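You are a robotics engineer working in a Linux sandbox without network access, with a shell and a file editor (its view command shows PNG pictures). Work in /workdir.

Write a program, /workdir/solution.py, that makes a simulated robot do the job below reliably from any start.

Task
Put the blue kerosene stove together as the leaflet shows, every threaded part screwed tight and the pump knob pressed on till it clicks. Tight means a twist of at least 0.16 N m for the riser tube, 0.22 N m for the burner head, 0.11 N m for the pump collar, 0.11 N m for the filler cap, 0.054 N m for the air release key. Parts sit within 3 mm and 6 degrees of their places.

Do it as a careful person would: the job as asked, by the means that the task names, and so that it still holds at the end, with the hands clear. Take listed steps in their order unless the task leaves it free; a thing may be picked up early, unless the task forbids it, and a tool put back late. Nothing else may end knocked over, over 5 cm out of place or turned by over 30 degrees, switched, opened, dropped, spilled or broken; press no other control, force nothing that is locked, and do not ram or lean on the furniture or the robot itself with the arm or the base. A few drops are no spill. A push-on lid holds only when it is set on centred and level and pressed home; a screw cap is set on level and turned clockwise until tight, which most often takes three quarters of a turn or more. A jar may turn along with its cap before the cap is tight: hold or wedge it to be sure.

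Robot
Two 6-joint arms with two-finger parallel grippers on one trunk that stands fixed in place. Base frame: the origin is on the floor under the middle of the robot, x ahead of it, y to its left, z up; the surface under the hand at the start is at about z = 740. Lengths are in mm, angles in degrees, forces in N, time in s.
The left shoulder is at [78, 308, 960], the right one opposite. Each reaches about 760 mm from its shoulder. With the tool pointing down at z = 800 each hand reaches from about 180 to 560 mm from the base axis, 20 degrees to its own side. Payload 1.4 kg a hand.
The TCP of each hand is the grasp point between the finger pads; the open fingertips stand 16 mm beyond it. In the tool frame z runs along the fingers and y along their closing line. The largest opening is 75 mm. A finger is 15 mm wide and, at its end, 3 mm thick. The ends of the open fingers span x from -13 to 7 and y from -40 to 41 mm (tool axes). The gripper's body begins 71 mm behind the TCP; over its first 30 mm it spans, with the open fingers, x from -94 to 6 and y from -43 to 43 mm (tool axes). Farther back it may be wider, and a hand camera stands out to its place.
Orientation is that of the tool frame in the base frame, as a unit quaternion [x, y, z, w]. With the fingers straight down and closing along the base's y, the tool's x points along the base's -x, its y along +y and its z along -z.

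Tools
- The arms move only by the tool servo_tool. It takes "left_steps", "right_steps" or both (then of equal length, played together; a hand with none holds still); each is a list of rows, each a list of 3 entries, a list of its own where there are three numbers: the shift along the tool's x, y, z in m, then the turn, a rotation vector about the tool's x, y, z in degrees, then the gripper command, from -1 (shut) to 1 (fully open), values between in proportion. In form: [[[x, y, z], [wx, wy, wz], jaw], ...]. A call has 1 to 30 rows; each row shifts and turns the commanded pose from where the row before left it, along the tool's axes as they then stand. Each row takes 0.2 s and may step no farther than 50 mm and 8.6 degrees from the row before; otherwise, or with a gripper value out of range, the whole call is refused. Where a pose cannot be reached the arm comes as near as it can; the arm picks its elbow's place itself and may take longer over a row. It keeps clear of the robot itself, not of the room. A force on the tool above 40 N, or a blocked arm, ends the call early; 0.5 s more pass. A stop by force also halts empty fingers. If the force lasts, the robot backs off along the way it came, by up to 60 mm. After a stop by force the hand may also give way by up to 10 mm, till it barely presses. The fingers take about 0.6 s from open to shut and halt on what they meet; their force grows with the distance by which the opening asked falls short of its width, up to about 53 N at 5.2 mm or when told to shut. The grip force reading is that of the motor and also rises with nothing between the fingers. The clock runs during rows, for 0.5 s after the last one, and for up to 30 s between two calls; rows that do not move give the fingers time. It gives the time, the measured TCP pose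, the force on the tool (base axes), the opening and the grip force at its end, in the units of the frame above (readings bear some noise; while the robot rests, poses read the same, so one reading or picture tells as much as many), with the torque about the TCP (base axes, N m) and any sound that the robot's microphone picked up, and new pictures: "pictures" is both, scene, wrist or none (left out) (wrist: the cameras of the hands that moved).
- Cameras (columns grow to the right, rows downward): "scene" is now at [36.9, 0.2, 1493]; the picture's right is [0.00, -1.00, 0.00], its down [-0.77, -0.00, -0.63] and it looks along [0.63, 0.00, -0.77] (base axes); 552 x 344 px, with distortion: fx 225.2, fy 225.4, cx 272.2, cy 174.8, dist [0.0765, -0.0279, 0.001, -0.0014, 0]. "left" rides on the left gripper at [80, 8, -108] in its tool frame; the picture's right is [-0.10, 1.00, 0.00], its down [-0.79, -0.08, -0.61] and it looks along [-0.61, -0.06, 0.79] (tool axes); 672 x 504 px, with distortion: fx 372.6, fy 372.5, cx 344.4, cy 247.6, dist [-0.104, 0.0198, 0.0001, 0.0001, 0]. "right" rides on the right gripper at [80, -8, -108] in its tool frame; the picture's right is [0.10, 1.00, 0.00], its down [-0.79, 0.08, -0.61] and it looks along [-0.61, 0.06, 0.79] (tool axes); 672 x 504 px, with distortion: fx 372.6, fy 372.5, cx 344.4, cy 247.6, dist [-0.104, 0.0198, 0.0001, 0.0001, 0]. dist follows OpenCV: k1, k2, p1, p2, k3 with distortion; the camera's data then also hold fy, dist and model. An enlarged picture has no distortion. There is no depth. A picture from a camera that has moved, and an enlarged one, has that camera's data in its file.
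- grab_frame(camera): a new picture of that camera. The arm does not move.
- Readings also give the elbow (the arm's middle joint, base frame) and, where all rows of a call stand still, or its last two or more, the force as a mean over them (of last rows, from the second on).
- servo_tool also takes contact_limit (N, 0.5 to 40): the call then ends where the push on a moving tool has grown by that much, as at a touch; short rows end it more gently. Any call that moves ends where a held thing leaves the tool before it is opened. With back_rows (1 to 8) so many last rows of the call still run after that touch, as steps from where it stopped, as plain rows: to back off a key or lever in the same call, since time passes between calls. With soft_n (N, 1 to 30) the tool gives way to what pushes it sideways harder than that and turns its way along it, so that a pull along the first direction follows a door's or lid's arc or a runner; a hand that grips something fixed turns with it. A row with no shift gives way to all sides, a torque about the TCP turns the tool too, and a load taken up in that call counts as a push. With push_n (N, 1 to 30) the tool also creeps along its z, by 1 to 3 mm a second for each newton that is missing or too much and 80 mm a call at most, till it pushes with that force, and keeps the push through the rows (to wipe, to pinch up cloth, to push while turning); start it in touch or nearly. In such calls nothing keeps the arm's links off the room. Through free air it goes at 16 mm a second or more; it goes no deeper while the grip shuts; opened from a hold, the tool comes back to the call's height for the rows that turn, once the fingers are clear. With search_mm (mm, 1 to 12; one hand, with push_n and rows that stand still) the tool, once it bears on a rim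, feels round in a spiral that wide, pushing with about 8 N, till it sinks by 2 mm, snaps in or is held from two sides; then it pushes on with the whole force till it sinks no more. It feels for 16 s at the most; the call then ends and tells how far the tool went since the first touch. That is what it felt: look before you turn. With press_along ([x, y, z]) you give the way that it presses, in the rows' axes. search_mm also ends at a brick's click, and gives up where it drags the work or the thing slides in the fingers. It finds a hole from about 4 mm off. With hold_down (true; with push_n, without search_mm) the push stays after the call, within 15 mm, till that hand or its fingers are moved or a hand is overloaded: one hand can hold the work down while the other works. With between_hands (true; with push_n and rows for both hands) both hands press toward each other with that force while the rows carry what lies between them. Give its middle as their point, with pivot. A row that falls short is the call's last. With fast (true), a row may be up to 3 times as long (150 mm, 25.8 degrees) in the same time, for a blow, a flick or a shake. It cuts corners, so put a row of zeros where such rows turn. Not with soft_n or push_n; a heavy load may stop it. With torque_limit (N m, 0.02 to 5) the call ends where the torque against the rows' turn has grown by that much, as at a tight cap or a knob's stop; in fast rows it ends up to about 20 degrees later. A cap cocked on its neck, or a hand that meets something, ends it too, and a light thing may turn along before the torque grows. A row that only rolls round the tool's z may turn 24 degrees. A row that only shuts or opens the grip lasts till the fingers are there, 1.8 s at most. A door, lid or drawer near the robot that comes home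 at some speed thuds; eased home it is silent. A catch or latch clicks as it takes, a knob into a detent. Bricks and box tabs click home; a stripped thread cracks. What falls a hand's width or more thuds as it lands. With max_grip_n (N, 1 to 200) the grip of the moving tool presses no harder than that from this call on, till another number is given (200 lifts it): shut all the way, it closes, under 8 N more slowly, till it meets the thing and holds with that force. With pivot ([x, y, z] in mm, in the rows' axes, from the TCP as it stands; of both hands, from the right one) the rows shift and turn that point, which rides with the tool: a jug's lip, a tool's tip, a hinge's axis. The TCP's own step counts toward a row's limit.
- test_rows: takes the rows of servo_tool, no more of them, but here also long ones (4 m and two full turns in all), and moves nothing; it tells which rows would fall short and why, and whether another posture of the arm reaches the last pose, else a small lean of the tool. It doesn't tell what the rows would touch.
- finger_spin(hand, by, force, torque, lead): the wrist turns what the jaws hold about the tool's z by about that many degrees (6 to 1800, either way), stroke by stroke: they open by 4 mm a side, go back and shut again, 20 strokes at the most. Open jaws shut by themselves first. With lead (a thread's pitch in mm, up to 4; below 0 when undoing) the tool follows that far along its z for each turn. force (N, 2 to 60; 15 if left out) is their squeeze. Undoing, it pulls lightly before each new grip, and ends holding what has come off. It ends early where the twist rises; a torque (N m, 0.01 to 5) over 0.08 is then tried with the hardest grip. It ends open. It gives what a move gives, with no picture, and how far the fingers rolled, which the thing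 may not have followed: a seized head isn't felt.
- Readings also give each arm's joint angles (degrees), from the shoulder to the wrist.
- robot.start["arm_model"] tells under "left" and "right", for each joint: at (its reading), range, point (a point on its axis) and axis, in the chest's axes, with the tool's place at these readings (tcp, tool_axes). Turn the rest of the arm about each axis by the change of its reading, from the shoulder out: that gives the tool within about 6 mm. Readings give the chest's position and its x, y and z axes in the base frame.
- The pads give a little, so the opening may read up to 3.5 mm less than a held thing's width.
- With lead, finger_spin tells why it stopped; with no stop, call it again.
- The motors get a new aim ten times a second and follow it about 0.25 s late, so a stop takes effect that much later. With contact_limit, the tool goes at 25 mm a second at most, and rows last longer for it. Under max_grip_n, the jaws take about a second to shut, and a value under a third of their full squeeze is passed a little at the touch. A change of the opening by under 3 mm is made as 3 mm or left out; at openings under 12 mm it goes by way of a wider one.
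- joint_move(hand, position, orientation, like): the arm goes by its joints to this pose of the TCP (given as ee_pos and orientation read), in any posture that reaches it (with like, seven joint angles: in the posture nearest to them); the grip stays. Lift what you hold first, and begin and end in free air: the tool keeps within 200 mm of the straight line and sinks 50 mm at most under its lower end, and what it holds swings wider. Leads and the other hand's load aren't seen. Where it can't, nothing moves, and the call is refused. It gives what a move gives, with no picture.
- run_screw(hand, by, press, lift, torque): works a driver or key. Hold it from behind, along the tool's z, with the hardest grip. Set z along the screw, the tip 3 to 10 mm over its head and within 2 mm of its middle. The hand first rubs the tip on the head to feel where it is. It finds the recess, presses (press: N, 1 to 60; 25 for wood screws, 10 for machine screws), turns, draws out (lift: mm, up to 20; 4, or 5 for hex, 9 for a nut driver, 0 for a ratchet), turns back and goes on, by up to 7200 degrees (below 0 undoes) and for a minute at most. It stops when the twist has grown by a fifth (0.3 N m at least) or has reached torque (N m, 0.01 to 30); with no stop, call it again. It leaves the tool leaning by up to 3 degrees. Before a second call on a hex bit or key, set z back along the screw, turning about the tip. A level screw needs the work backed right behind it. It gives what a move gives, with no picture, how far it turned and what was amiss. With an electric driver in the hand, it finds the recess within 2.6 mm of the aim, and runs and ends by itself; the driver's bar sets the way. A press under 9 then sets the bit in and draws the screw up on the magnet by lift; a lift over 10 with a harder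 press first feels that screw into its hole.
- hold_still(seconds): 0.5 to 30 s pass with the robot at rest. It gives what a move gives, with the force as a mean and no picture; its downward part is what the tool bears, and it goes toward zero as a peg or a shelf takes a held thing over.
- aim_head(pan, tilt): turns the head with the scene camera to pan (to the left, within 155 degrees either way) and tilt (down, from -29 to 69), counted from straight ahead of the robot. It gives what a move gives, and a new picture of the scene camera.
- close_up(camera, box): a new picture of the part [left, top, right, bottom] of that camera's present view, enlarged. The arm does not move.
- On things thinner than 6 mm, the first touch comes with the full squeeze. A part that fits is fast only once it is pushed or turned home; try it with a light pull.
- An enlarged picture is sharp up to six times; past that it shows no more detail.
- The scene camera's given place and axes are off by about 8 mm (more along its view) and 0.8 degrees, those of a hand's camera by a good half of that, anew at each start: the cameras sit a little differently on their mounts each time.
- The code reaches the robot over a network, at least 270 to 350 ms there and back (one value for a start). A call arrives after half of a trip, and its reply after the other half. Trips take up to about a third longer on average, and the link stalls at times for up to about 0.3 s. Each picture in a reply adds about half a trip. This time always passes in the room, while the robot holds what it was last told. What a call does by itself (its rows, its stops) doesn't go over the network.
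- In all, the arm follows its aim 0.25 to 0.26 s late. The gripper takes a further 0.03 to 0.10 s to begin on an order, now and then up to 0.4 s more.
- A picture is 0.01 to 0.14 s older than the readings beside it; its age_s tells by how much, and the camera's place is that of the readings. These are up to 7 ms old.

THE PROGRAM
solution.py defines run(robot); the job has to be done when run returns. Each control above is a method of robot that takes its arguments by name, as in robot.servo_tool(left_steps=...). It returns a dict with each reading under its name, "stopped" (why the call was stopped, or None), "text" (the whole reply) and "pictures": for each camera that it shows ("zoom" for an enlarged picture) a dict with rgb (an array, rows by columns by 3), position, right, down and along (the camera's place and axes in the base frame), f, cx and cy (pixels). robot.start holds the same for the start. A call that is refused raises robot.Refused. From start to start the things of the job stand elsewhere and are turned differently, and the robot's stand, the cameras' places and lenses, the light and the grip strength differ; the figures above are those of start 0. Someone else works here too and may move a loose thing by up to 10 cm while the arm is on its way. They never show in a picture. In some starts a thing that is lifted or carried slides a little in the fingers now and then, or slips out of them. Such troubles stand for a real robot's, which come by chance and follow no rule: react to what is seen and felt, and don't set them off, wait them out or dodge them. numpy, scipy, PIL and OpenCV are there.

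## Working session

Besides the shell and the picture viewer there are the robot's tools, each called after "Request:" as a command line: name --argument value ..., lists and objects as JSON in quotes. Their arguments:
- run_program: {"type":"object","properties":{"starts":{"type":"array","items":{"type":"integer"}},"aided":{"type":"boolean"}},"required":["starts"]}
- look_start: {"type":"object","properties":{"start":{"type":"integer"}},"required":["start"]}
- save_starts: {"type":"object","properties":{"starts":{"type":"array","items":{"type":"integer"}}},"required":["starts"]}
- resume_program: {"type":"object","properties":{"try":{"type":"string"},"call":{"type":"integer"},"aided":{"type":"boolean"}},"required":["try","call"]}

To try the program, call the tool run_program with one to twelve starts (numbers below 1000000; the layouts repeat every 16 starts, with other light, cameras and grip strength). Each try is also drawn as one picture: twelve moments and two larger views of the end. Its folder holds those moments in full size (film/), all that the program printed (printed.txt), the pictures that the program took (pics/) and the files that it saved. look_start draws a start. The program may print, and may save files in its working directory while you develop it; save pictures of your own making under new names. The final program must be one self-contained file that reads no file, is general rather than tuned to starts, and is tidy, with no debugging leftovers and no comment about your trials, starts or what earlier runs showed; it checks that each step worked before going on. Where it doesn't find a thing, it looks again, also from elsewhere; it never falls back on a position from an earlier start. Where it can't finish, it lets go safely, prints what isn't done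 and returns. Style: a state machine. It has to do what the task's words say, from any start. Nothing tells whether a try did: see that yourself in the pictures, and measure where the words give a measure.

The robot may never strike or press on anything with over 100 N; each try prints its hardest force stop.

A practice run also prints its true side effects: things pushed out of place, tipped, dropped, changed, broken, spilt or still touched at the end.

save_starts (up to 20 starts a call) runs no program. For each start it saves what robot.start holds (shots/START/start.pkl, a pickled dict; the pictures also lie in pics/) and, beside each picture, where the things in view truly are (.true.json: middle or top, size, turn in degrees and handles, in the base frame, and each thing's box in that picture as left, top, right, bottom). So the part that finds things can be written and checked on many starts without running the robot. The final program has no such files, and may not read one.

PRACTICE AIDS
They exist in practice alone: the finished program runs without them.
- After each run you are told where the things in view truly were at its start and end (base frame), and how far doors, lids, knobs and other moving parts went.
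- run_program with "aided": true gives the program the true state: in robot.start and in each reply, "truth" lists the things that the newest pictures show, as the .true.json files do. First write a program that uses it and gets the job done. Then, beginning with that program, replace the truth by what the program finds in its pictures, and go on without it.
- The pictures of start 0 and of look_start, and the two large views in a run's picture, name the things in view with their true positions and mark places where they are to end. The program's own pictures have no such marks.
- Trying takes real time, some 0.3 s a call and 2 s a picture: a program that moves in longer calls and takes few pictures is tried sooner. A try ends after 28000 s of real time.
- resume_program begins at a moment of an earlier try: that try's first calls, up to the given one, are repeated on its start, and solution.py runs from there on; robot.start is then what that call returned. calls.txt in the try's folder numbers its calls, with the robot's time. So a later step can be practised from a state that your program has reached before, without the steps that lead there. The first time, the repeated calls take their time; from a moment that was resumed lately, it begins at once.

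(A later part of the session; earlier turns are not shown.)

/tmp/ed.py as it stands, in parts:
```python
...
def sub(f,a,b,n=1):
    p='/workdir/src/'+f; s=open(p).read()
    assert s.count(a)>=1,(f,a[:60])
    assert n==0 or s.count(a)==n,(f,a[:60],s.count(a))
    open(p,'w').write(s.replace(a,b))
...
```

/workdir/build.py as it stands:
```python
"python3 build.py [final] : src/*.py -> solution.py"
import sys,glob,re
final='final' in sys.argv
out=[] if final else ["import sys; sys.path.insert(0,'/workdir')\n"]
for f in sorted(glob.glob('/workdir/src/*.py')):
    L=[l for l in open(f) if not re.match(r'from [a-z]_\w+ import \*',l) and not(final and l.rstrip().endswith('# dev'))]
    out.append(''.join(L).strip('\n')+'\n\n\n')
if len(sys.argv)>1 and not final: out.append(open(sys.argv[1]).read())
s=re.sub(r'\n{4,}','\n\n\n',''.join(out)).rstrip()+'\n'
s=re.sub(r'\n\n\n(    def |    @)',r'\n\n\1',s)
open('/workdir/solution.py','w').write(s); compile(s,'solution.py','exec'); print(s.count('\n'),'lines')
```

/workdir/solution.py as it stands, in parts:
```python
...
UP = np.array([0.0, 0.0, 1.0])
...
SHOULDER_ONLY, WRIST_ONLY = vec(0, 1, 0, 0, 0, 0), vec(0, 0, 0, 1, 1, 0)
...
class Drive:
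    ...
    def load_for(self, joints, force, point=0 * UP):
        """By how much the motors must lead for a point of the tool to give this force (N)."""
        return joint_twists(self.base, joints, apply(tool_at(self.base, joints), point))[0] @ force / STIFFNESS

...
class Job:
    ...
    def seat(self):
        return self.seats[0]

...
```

```bash
cd /workdir && cat src/k_fitting.py
```

```text
from j_skills import *


# ---------------------------------------------------------------------------
# Fitting a held part to the stove
# ---------------------------------------------------------------------------

SEARCH_PATTERN = [(0, 0), (0, 1.3), (0, -1.3), (0, 0), (-1.2, 2.4), (-1.2, -2.4), (1.2, 0)]
SIGHT_BIAS = 1.1
THREAD_PITCH, THREAD_LENGTH = 1.0, 3.5
SPARE_TURNS = 1100
# Twists at the wrist (N m), the joint's friction included: the most that a free part takes, what ends the long strokes,
# what proves a part tight if it lasts, and what proves it at once.
FREE_TWIST, STROKE_TWIST, STEP_TWIST, SURE_TWIST = 0.19, 0.3, 0.4, 0.72
COLLAR_DEPTH, ROD_PLAY = 12.0, 9.0


class Fitting:
    """The work of one hand on one part at its seat; goal is where the part has to go, as last measured.

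    A part is set down tipped and a little short of its mate, so that its low edge dips in; a shove then takes it
    to where that edge catches, and there it is stood upright.
    """

    def __init__(self, grasp, seat, engaged=None, turned=0.0):
        self.hand, self.part, self.width, self.seat = grasp.hand, grasp.thing, grasp.width, seat
        self.bench, self.name = self.hand.bench, seat.kind.name
        self.grip = self.taken = self.part.local
        options = (seatings(self.hand, self.part, seat, self.grip, self.width, slack) for slack in (1, -1, -3))
        goals = next(filter(None, options), None)
        if not goals:
            raise Trouble(f'the seat of the {self.name} is out of reach')
        self.goal = goals[len(goals) // 2 if seat.threaded else 0]
        step = seat.kind.period or 15
        span = min(15 * (len(goals) - 1), 210) // step * step
        first = -15 * (len(goals) // 2 - (len(goals) - 1 - span // 15) // 2)
        if engaged is not None:
            first += wrap(yaw_of(engaged) - yaw_of(self.goal))
            self.goal = flat_pose(engaged[:3, 3], yaw_of(engaged))
        self.sweep, self.lag = (first, first + span), 0 * UP
        self.turned, self.reached = turned, 0.0
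        self.secure = not seat.threaded and seat.kind is not KNOB
        self.choose_tip()

    def choose_tip(self):
        """Settle which edge of the part is the low one, and by how much it is tipped."""
        hand, seat = self.hand, self.seat
        inward = heading(hand.base - self.goal[:3, 3])
        if seat.kind is LEG:
            inward -= wrap(inward - yaw_of(self.goal) - 45, 90)
        posts, outline = self.bench.posts([self.part]), hand.outline(self.width)
        for self.tip, side in ((seat.tip, 0), (seat.tip, 180), (0.6 * seat.tip, 0), (0.6 * seat.tip, 180), (0, 0)):
            self.low = toward(inward + side)
            tools = [self.tool(seat.entry + height, tip=self.tip) for height in (-4, 0, HOVER)]
            if all(hand.reaches(tool, 1) for tool in tools) and hand.gap(tools[1], outline, posts) > 4:
                break
        self.way = self.low if seat.peg else -self.low
        DEV.say('tip', self.tip, side, self.low, hand.joints_for(tools[1]), self.sweep)  # dev

    def tool(self, height, turned=0.0, aside=0 * UP, tip=0.0):
        """The tool's pose with the part at a height above its seat."""
        frame = shifted(self.goal @ flat_pose(height * UP, -turned), aside)
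        return nudged(frame, np.r_[0, 0, 0, tip * np.cross(UP, self.low)]) @ inverse(self.grip)

    @property
    def foot(self):
        return apply(self.hand.frame, self.grip[:3, 3])

    @property
    def offset(self):
        """Where the part's foot is, counted from its seat."""
        return self.foot - self.goal[:3, 3]

    @property
    def astray(self):
        return norm(self.offset[:2]) > (5 if self.seat.threaded and self.offset[2] < self.seat.entry else 6.5)

    @property
    def over_seat(self):
        """Whether the part, let go where it is, may well come to rest on its mate."""
        offset = self.part.place - self.goal[:3, 3]
        return norm(offset[:2]) < 30 and (self.seat.kind is not PLUNGER or offset[2] < self.seat.entry - 4)

    @property
    def angle(self):
        """How far the hand has turned clockwise from the goal."""
        middle = sum(self.sweep) / 2
        return middle + wrap(yaw_of(self.goal) - yaw_of(self.hand.frame @ self.grip) - middle)

    @property
    def twist(self):
        """The torque that stands against the hand's clockwise turn."""
        return -self.hand.frame[:3, 2] @ self.hand.reply[self.hand.side + '_wrist_torque']

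    def note(self, word):  # dev
        DEV.say(word, self.offset, lean_of(self.hand.frame @ self.grip), self.hand.width, DEV.truth(self.name, self.seat.local[:2, 3]))  # dev

    def hover_pose(self, height, tip):
        """Pegs wait beside their holes, against whose darkness their ends would not show."""
        across = unit(np.cross(UP, self.tool(height)[:3, 0]))
        places = [self.tool(height + HOVER, aside=side * 20 * self.seat.peg * across, tip=tip) for side in (1, -1, 0)]
        outline, posts = self.hand.outline(self.width, self.part.kind, self.grip), self.bench.posts([self.part])
        return next((tool for tool in places if self.hand.reaches(tool) and self.hand.gap(tool, outline, posts) > 9),
                    places[-1])

    def rising(self, height):
        """The tool's pose straight above where it is, with the part no lower than height."""
        return shifted(self.hand.frame, max(height - self.offset[2], 0) * UP)

    def measure(self):
        """Find the part and the tank in the same pictures."""
        hand, tank = self.hand, self.bench.tank
        check_hold(hand, self.width)
        wide, near = hand.look(), hand.look(self.part.place + 5 * UP, 1.8 if self.part.kind.large else 2.2)
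        if not hand.inspect([wide, near], self.taken):
            raise Trouble(f'the {self.name} does not show in the fingers')
        if self.part.kind in LONG_KINDS and abs(pitch_of(self.part.local) - pitch_of(self.taken)) > 12:
            raise Trouble(f'the {self.name} has swung in the fingers')
        self.grip, yaw = self.part.local, yaw_of(self.goal) - yaw_of(tank.frame)
        seat = hand.locate_tank([wide, near]) @ flat_pose(self.seat.local[:3, 3], yaw)
        sight = unit((self.foot - apply(hand.frame @ inverse(wide.tool), wide.eye)) * (1, 1, 0))
        self.goal = shifted(seat, SIGHT_BIAS * (self.part.kind is not RING) * sight)
        self.note('measured')  # dev

    def lift_for(self, joints, height):
        """The shoulder's turn that lifts the part by height."""
        return math.degrees(height / -joint_twists(self.hand.base, joints, self.foot)[0][1, 2])

    def poise(self, height, aside, tip):
        """Aim the part from above, so that the shoulder alone can set it down; returns the joints for that."""
        hand, target = self.hand, self.goal[:3, 3] + aside + height * UP
        joints, lifted = hand.joints_for(self.tool(height, 0, aside, tip)), self.rising(height + 10)
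        above = joints - SHOULDER_ONLY * self.lift_for(joints, 10)
        hand.follow(hand.line(lifted, 6) + hand.line(hand.tool_for(above), 8, 3, lifted)[:-1] + [above])
        if norm(self.offset[:2]) > 35:
            raise Trouble(f'the {self.name} does not get over its seat')
        for tolerance in (0.12, 0.17, 0.22, 0.3):
            above = hand.fine_joints(self.grip[:3, 3], target)
            above[1] = above[1] - self.lift_for(above, 9) if self.offset[2] < height + 4.5 else hand.joints[1]
            hand.point_wrist(above)
            joints = hand.fine_joints(self.grip[:3, 3], target)
            DEV.say('  wrist', (joints - hand.joints)[3:5], self.offset[2] - height)  # dev
            if norm((joints - hand.joints) * WRIST_ONLY) < tolerance and self.offset[2] > height + 2:
                break
        return joints

    def shove(self, way_to_go):
        """Urge the part along its way, harder and harder, till it catches; False if it slides on instead."""
        hand, start, wag = self.hand, self.offset, 0.2 * self.seat.push * np.cross(UP, self.way)
        rest, gone = hand.order - hand.way * hand.friction * WRIST_ONLY, 0.0
        for share in (0.4, 0.8, 1.25, 1.75, 2.3):
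            force = share * self.seat.push
            if force > 4.5 or share > 2 and gone > way_to_go or force > 4 and gone > way_to_go + 2:
                break
            hand.urge(rest, [force * self.way + side * wag for side in (1, -1, 1, -1, 0)], self.grip[:3, 3])
            moved, before = self.offset - start, gone
            gone = moved @ self.way
            DEV.say('  shove', force, moved @ self.way, moved @ np.cross(UP, self.way), moved[2], DEV.truth(self.name, self.seat.local[:2, 3]))  # dev
            if moved[2] < -2.5 or gone > way_to_go + 8 or before > way_to_go and gone < before + 1.3:
                break
        return gone < way_to_go + 8

    def settle(self):
        """Take the shove off, and wag the part under a firm downward push so that it centres itself."""
        hand, foot, wag = self.hand, self.grip[:3, 3], 0.4 * self.seat.push * np.cross(UP, self.way)
        rest = hand.joints + hand.sag + hand.friction * SHOULDER_ONLY + hand.load_for(hand.joints, -1.6 * self.seat.push * UP, foot)
        hand.urge(rest, [share * wag for share in (0, 1, -1, 0.6, -0.6, 0.3, 0)], foot)
        hand.way = 1.0 * SHOULDER_ONLY
        self.note(' settled')  # dev

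    def work_down(self, upright, twists, bias=0 * UP):
        """Take the part through poses about an upright one, bearing down on it all the while, and let it sink."""
        frames = [nudged(upright, twist) for twist in twists] + [shifted(upright, -depth * UP) for depth in (0, 2, 4)]
        path = [self.hand.joints_for(frame @ inverse(self.grip), self.hand.play) for frame in frames]
        self.hand.bear(path, bias - 1.4 * self.seat.push * UP, self.grip[:3, 3])

    def stand_upright(self, foot):
        upright = flat_pose(foot, yaw_of(self.goal))
        twist = twist_between(upright, self.hand.frame @ self.grip)
        shares = np.linspace(1, 0, int(max(norm(twist[:3]) / 2.5, norm(twist[3:]) / 1.7)) + 2)[1:-1]
        self.work_down(upright, [share * twist for share in shares], 0.15 * self.seat.push * self.way)
        self.note(' upright')  # dev

    def wobble(self):
        leans = [np.r_[0, 0, 0, 2.2 * toward(angle)] for angle in range(0, 450, 45)]
        self.work_down(flat_pose(self.foot, yaw_of(self.goal)), leans)
        self.note(' wobbled')  # dev

    def inside_heights(self, height, landed):
        """The heights between which a part counts as in its mate, having met it at height and come to rest at landed.

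        A threaded part sinks so little that the drop since the landing has to tell.
        """
        if not self.seat.threaded or height > self.seat.entry:
            return -10, height - min(0.55 * height, 7.5 if height > 20 else 5.5)
        thread = self.seat.turns / 360 * THREAD_PITCH
        surely_in, dropped = 0.3 * height + 0.7 * thread - 1.2, landed - max(0.45 * (height - thread), 2.6)
        return thread - 6.5, surely_in if landed < surely_in else min(dropped, (height + thread) / 2 + 0.6)

    def try_entry(self, height, aside, tip):
        """One try at getting the part into its mate; True if it has gone in.

        Above the entry the mate is the plunger's rod, which goes along with a shove and has to be brought back.
        A leg that lands early is pressed down too hard to be shoved.
        """
        seat, on_rod = self.seat, height > self.seat.entry
        self.hand.land(self.poise(height, aside - seat.run_up * bool(tip) * self.way, tip), seat.landing, self.grip[:3, 3])
        self.note(' landed')  # dev
        landed = self.offset[2]
        if seat.kind is LEG and landed > height + 0.5:
            self.goal = shifted(self.goal, min(landed - height + 2.5, 6) * UP)
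            return False
        if landed > height - (5.5 if tip else 2.5):
            if not tip or not self.shove(seat.run_up + ROD_PLAY * on_rod):
                return False
            self.settle()
        deepest, inside = self.inside_heights(height, landed)
        self.stand_upright(self.foot - on_rod * self.offset * (1, 1, 0))
        if self.offset[2] > inside and not self.astray:
            self.wobble()
        entered = deepest < self.offset[2] < inside and (norm(self.offset[:2]) < ROD_PLAY + 2 if on_rod else not self.astray)
        DEV.hook('verdict', self, entered)  # dev
        return entered and (seat.kind is not KNOB or self.press_home())

    def enter(self, height, tip):
        """Find the way in at the height where the part meets its mate."""
        for count, (along, across) in enumerate(SEARCH_PATTERN):
            if count == 3:
                self.hand.go(self.rising(height + 12), step=6)
                self.hand.go(self.hover_pose(height + 12 * (height > self.seat.entry), tip), step=10)
                self.measure()
            check_hold(self.hand, self.width)
            DEV.say('try', count)  # dev
            if self.try_entry(height, along * self.way + across * np.cross(UP, self.way), tip):
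                self.goal = shifted(self.goal, self.offset * (1, 1, 0))
                return
        self.hand.go(self.rising(self.seat.clear + HOVER), step=8)
        raise Trouble(f'the {self.name} does not go in')

    def slide_down(self, end, enough, force):
        """Lower the part along its mate; it has to get below enough."""
        start = self.offset[2]
        for height in np.linspace(start, end, int(max(start - end, 0) / 14) + 2)[1:]:
            self.hand.press(self.hand.line(self.tool(height), 3.5, 2), force)
            self.note(f' lower {height:.0f} {force}')  # dev
            if self.offset[2] > max(height + 3, enough - 2):
                self.wobble()
            if self.offset[2] > height + 6:
                break
        if self.offset[2] > enough or norm(self.offset[:2]) > (11 if self.seat.kind in LONG_KINDS else 6.5):
            self.hand.go(self.rising(self.seat.clear + HOVER), step=8)
            raise Trouble(f'the {self.name} does not slide down')

    def centre(self, height, tolerance):
        """Hold the part over its seat at a height, by small moves of the shoulder and the wrist."""
        hand = self.hand
        for _ in range(4):
            level = abs(height - self.offset[2]) < 2
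            if level and norm(self.offset[:2]) < tolerance:
                break
            joints = hand.fine_joints(self.grip[:3, 3], self.goal[:3, 3] + (self.offset[2] if level else height) * UP)
            joints[1] = hand.joints[1] if level else joints[1]
            hand.point_wrist(joints)
            self.note(f' trim {height}')  # dev

    def lay_ring(self):
        """Lower the ring between the legs' tips. Nothing centres it there, so it is measured again on the way."""
        self.hand.go(self.tool(16), step=6)
        self.centre(14, 2.0)
        self.measure()
        self.centre(9, 1.2)
        self.centre(4, 0.6)

    def insert(self):
        """Bring the part from the air into its mate: to its seat, or to the start of its thread."""
        seat = self.seat
        self.hand.travel(self.hover_pose(seat.clear, self.tip))
        self.measure()
        DEV.hook('trials', self)  # dev
        if seat.kind is RING:
            return self.lay_ring()
        if seat.kind is COLLAR:
            self.enter(seat.clear - COLLAR_DEPTH, self.tip)
            self.slide_down(seat.entry + 12, seat.entry + 18, 0)
            self.measure()
        self.enter(seat.entry, self.tip)
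        if not seat.threaded and seat.kind is not KNOB:
            self.slide_down(0, seat.drop, 1.5)

    def press_home(self):
        """Press down, harder and harder, till the part snaps in."""
        hand = self.hand
        joints, rest, hand.sounds = hand.joints, hand.order, ''
        for force in range(6, 43, 6):
            going = hand.send(hand.rows([rest + hand.load_for(joints, (less - force) * UP) for less in (4.5, 3, 1.5, 0)]))
            self.note(f' press {force:.0f} {hand.reply[hand.side + "_wrist_force"]}')  # dev
            self.secure = 'snap' in hand.sounds or 'click' in hand.sounds
            if self.secure or not going or norm(self.offset[:2]) > 7 + 0.2 * force:
                break
        hand.send(hand.rows(np.linspace(hand.order, hand.joints + hand.sag, 6)[1:]))
        self.note(' eased')  # dev
        return self.secure

    def arc(self, height, start, end, lag=0 * UP):
        """Joints for a turn about the part, slowing down at its end so that the arm does not swing past."""
        steps = np.r_[0, np.ones(int(abs(end - start) / 21)), 0.6, 0.3, 0.1]
        angles = start + (end - start) * np.cumsum(steps) / steps.sum()
        return [self.hand.joints_for(self.tool(height, angle) @ pose(-lag)) for angle in angles]

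    @property
    def forced_apart(self):
        """Whether the fingers stand wider than the flats that they held."""
        return self.hand.width > self.width + 1.2

    def regrip(self, height, squeeze):
        """Open the hand, take it back as far as its sweep and the part's flats allow, and shut it."""
        hand, step = self.hand, self.part.kind.period or 1
        self.reached -= max((self.reached - self.sweep[0] + 1) // step, 0) * step
        back = hand.orders(self.arc(height, self.angle, self.reached, self.lag)[1:])
        rows = hand.rows([hand.joints + hand.sag]) + hand.rows([hand.order], min(2 * self.part.kind.radius + 16, OPEN))
        rows += hand.rows(back + back[-1:], fast=True) + hand.rows([hand.order], 0)
        if not hand.send(rows, fast=True, max_grip_n=squeeze) or hand.width < max(self.width - 4.5, 2):
            raise Trouble(f'the fingers have lost the {self.name}')

    def count_turn(self, start, least):
        self.turned += max(self.reached - start, least)
        self.hand_over(self.hand.frame @ self.grip)

    def stroke(self, height, most):
        """Turn the part on with a light grip, a new one if the sweep is used up; False if the arm was stopped."""
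        hand = self.hand
        again = self.reached > max(self.sweep[1] - 20, self.sweep[0] + self.part.kind.period - 1)
        if again:
            self.regrip(height, self.seat.squeeze)
        if self.forced_apart and self.part.kind is KEY:
            raise Trouble(f'the fingers sit askew on the {self.name}')
        start, self.reached = self.reached, min(self.sweep[1], self.reached + most)
        forth = self.arc(height, start, self.reached)
        orders = [order + hand.load_for(order, -UP) for order in hand.orders(forth[1:], forth[0])]
        going = hand.send(hand.rows(orders, fast=True), fast=True, max_grip_n=self.seat.squeeze)
        self.reached = self.reached if going else self.angle
        self.count_turn(start, 10)
        self.note(f' stroke {self.turned:.0f} h {height:.1f} tw {self.twist:.2f} lag {self.lag.round(1)}')  # dev
        if going and again and self.twist < STROKE_TWIST and not self.forced_apart:
            miss = twist_between(np.eye(4), inverse(self.tool(height, self.reached)) @ hand.frame)[:3]
            self.lag = np.clip(self.lag + 0.6 * miss * (1, 0, 1), -5, 5)
        return going

    def stands_twist(self, height):
        """Turn the part on in short steps with the hardest grip; True once it stands far more twist than it needs."""
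        hand, resisted = self.hand, 0
        self.regrip(height, 200)
        for count in range(30):
            start, late = self.angle, self.turned - self.seat.turns
            goal = self.tool(height, start + (7 if late < 80 else 14))
            going = hand.send(hand.rows(hand.orders([hand.joints_for(goal)]) * 2))
            self.reached = self.angle
            self.count_turn(start, 3)
            self.note(f' twist {self.twist:.2f} at {self.turned:.0f}')  # dev
            resisted = max(resisted + (1 if self.twist > STEP_TWIST else -1), 0)
            if going and (self.twist > SURE_TWIST or resisted >= 5):
                return True
            if not going or self.reached > self.sweep[1] - 14 + 24 * bool(resisted) or count and late < -40 and not resisted:
                break
        return False

    def screw(self):
        """Turn the part down its thread, in long strokes till it is nearly home and then in short ones.

        The key's wing forces the fingers apart once it is tight; they must not slide past its corners.
        """
        def sunk():
            return min(self.turned / 360 * THREAD_PITCH, THREAD_LENGTH)
        top, free = self.offset[2] + sunk(), not self.turned
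        self.hand_over(self.part.frame)
        while not self.secure:
            left = self.seat.turns - 10 - self.turned
            if left < -SPARE_TURNS:
                raise Trouble(f'the {self.name} does not get tight')
            if self.seat.kind is KEY:
                self.secure = self.stroke(top - sunk(), 62) and self.forced_apart and self.twist > FREE_TWIST and left < 200
            elif free and left > 15:
                free = self.stroke(top - sunk(), left) and self.twist < STROKE_TWIST and not self.forced_apart
            else:
                self.secure, free = self.stands_twist(top - sunk()), True

    def hand_over(self, frame):
        """Count the part as a piece of the stove, in its seat and turned like frame."""
        tank = self.bench.tank
        self.part.local, self.part.carrier = flat_pose(self.seat.local[:3, 3], yaw_of(frame) - yaw_of(tank.frame)), tank

    def release(self):
        hand, part = self.hand, self.part
        self.hand_over(part.frame)
        room = 9 if part.kind is INNER_CAP else 14
        hand.let_go(max(self.width, 2 * part.kind.radius * self.seat.threaded) + room)
        hand.withdraw(45)
        hand.send(hand.rows([hand.order] * 2, OPEN), max_grip_n=200)


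def stove_views(hand, part):
    """A wide and a close view of a part on the stove, placed in the tank's frame by the tank that they show."""
    views = [hand.look(), hand.look(part.middle, 1.5 if part.kind.large else 2.2)]
    tank = hand.bench.sight_tank(views)
    for view in views if tank else ():
        view.frame = inverse(tank.frame) @ view.frame
        view.gripper = [(shapes, inverse(tank.frame) @ frame) for shapes, frame in view.gripper]
    return views if tank else []


def seen_on_stove(bench, part, views):
    """The part's pose in the tank's frame as these views show it, or None."""
    if not views:
        return None
    kind, fits = part.kind, []
    others = [(shapes, inverse(bench.tank.frame) @ frame) for shapes, frame in bench.bodies([part])]
    yaws = {RISER: (20, -20), KEY: (30, -30, 60, -60, 90)}.get(kind, ())
    shifts = [8 * UP] + [9 * toward(angle) for angle in range(0, 360, 60) if kind is RING]
    lean = 0.7 if kind is LEG else 2
    for change in [flat_pose(0 * UP, yaw) for yaw in (0, *yaws)] + [pose(shift) for shift in shifts]:
        fits.append(fit_body(views, kind.shapes, part.local @ change, [1, 1, 3, lean, lean, 12], 6, 0, others))
        DEV.say('SITS', kind.name, len(views), twist_between(part.local, fits[-1].frame), fits[-1].support, fits[-1].count, DEV.truth(kind.name, part.local[:2, 3]))  # dev
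        if fits[-1].support > 0.75:
            break
    fit = max(fits, key=lambda fit: fit.support + 0.1 * (fit is fits[0]))
    return fit.frame if fit.support > 0.55 else None
```

```bash
cd /workdir && python3 build.py final && python3 unused.py; awk 'length>130' solution.py | head; grep -n "DEV\|# dev\|open(\|truth" solution.py; python3 -m pyflakes solution.py 2>/dev/null | head; rm -rf src_039; cp -r src src_039; md5sum solution.py; head -60 solution.py; (OMP_NUM_THREADS=1 timeout 400 python3 mock.py 6 > m6.txt 2>&1 & OMP_NUM_THREADS=1 timeout 400 python3 mock.py 9 > m9.txt 2>&1; wait); tail -n 5 m6.txt m9.txt
```

```text
3022 lines
local unused edges eye
long 1 132 42
        rest = hand.joints + hand.sag + hand.friction * SHOULDER_ONLY + hand.load_for(hand.joints, -1.6 * self.seat.push * UP, foot)
7135fca99ab991d762d5479539b892ab  solution.py
import math
from collections import Counter
from functools import cached_property, lru_cache
from itertools import islice, product

import cv2
import numpy as np
from scipy.linalg import block_diag
from scipy.spatial.transform import Rotation


# ---------------------------------------------------------------------------
# Rigid-body helpers (millimetres; degrees unless a name says otherwise)
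# ---------------------------------------------------------------------------

UP = np.array([0.0, 0.0, 1.0])
TOOL_DOWN = np.diag([-1.0, 1.0, -1.0])


def vec(*values):
    return np.array(values, float)


def norm(v):
    return float(np.linalg.norm(v))


def unit(v):
    return v / (np.linalg.norm(v, axis=-1, keepdims=True) + 1e-12)


def wrap(angle, period=360.0):
    return (angle + period / 2) % period - period / 2


def heading(v):
    return math.degrees(math.atan2(v[1], v[0]))


def toward(angle):
    return vec(math.cos(math.radians(angle)), math.sin(math.radians(angle)), 0)


def turn(rotation_vector):
    return cv2.Rodrigues(np.radians(np.asarray(rotation_vector, float)))[0]


def turn_of(matrix):
    return np.degrees(Rotation.from_matrix(matrix).as_rotvec())


def pose(position=(0, 0, 0), rotation=None):
    matrix = np.eye(4)
    matrix[:3, 3] = position
    if rotation is not None:
        matrix[:3, :3] = rotation
    return matrix


def flat_pose(position, yaw=0.0):
==> m6.txt <==
The stove is put together.
6 sim 1232 pics 120 cpu 87 MB 880

==> m9.txt <==
The stove is put together.
9 sim 1148 pics 116 cpu 82 MB 875
```

```bash
cd /workdir && grep -n "def edges" -A28 src/b_vision.py | head -120
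```

```text
120:    def edges(self, eye, step):
121-        """Points and directions of the rims and of the outline seen from eye."""
122-        eye = eye - self.at
123-        points, tangents = [np.zeros((0, 3))], [np.zeros((0, 3))]
124-        for r, z in self.profile[list(self.rims)]:
125-            if r > 0:
126-                angle = 2 * np.pi * spread(max(2 * np.pi * r, 16 * step), step)
127-                points.append(np.c_[r * np.cos(angle), r * np.sin(angle), np.full(len(angle), z)])
128-                tangents.append(np.c_[-np.sin(angle), np.cos(angle), 0 * angle])
129-        for (r0, z0), (r1, z1) in zip(self.profile, self.profile[1:]):
130-            if z1 - z0 < 1.5:
131-                continue
132-            cosine = (r0 + (r1 - r0) * (eye[2] - z0) / (z1 - z0)) / max(math.hypot(*eye[:2]), 1e-6)
133-            for side in (-1, 1) if abs(cosine) < 1 else ():
134-                outward = toward(heading(eye) + side * math.degrees(math.acos(cosine)))
135-                start, run = outward * r0 + UP * z0, outward * (r1 - r0) + UP * (z1 - z0)
136-                along = spread(norm(run), step)
137-                points.append(start + along[:, None] * run)
138-                tangents.append(np.tile(unit(run), (len(along), 1)))
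139-        return np.concatenate(points) + self.at, np.concatenate(tangents)
140-
141-    def depth(self, eye, rays):
142-        eye = eye - self.at
143-        square, mixed, start = (rays[:, :2] ** 2).sum(1), rays[:, :2] @ eye[:2], eye[:2] @ eye[:2]
144-        nearest = np.full(len(rays), np.inf)
145-        for (r0, z0), (r1, z1) in zip(self.profile, self.profile[1:]):
146-            if abs(z1 - z0) < 1e-6:
147-                t = (z0 - eye[2]) / rays[:, 2]
148-                r2 = start + 2 * mixed * t + square * t * t
--
176:    def edges(self, eye, step):
177-        lines = [(ring[i - 1], ring[i]) for ring in (self.bottom, self.top) for i in range(len(ring))]
178-        lines += list(zip(self.bottom, self.top)) if self.uprights else []
179-        points, tangents = [], []
180-        for start, end in lines:
181-            along = spread(norm(end - start), step)
182-            points.append(start + along[:, None] * (end - start))
183-            tangents.append(np.tile(unit(end - start), (len(along), 1)))
184-        return np.concatenate(points), np.concatenate(tangents)
185-
186-    def depth(self, eye, rays):
187-        closing = rays @ self.normals.T
188-        t = (self.offsets - self.normals @ eye) / closing
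189-        enter, leave = np.where(closing < 0, t, 0).max(1), np.where(closing >= 0, t, np.inf).min(1)
190-        return np.where(enter < leave, enter, np.inf)
191-
192-
193-class Moved:
194-    """A shape in another pose."""
195-
196-    def __init__(self, shape, frame):
197-        self.shape, self.frame, self.back = shape, frame, inverse(frame)
198-        self.material, self.middle, self.reach = shape.material, apply(frame, shape.middle), shape.reach
199-        self.corners = apply(frame, shape.corners)
200-
201:    def edges(self, eye, step):
202-        points, tangents = self.shape.edges(apply(self.back, eye), step)
203-        return apply(self.frame, points), tangents @ self.back[:3, :3]
204-
205-    def depth(self, eye, rays):
206-        return self.shape.depth(apply(self.back, eye), rays @ self.frame[:3, :3])
207-
208-
209-def rectangle(x, y, z):
210-    return [(x[0], y[0], z), (x[1], y[0], z), (x[1], y[1], z), (x[0], y[1], z)]
211-
212-
213-def prism(outline, low, high, material, frame=np.eye(4), uprights=True):
214-    rings = (apply(frame, [(x, y, z) for x, y, *_ in outline]) for z in (low, high))
215-    return Loft(*rings, material, uprights)
216-
217-
218-def block(x, y, z, material, frame=np.eye(4)):
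219-    return prism(rectangle(x, y, 0), z[0], z[1], material, frame)
220-
221-
222-def cast(scene, eye, rays, table):
223-    """Depth and material of what the rays meet first; scene is a list of (shapes, frame)."""
224-    with np.errstate(all='ignore'):
225-        depth = np.where(rays[:, 2] < 0, (table - eye[2]) / rays[:, 2], np.inf)
226-        material = np.where(np.isfinite(depth), WOOD, NOTHING)
227-        for shapes, frame in scene:
228-            local_eye, local_rays = apply(inverse(frame), eye), rays @ frame[:3, :3]
229-            for shape in shapes:
```

```bash
cd /workdir && python3 - <<'E'
from ed import *
sub('k_fitting.py',"""        rest = hand.joints + hand.sag + hand.friction * SHOULDER_ONLY + hand.load_for(hand.joints, -1.6 * self.seat.push * UP, foot)
""","""        load = hand.load_for(hand.joints, -1.6 * self.seat.push * UP, foot)
        rest = hand.joints + hand.sag + hand.friction * SHOULDER_ONLY + load
""",1)
E
python3 build.py final && rm -rf src_039 && cp -r src src_039 && cp solution.py final_039.py && md5sum solution.py && OMP_NUM_THREADS=1 timeout 400 python3 mock.py 2 | tail -3
```

```text
3023 lines
e9e52311237d2720bbc6a8bc4ed98a71  solution.py
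The stove is put together.
2 sim 1245 pics 119 cpu 85 MB 874
```

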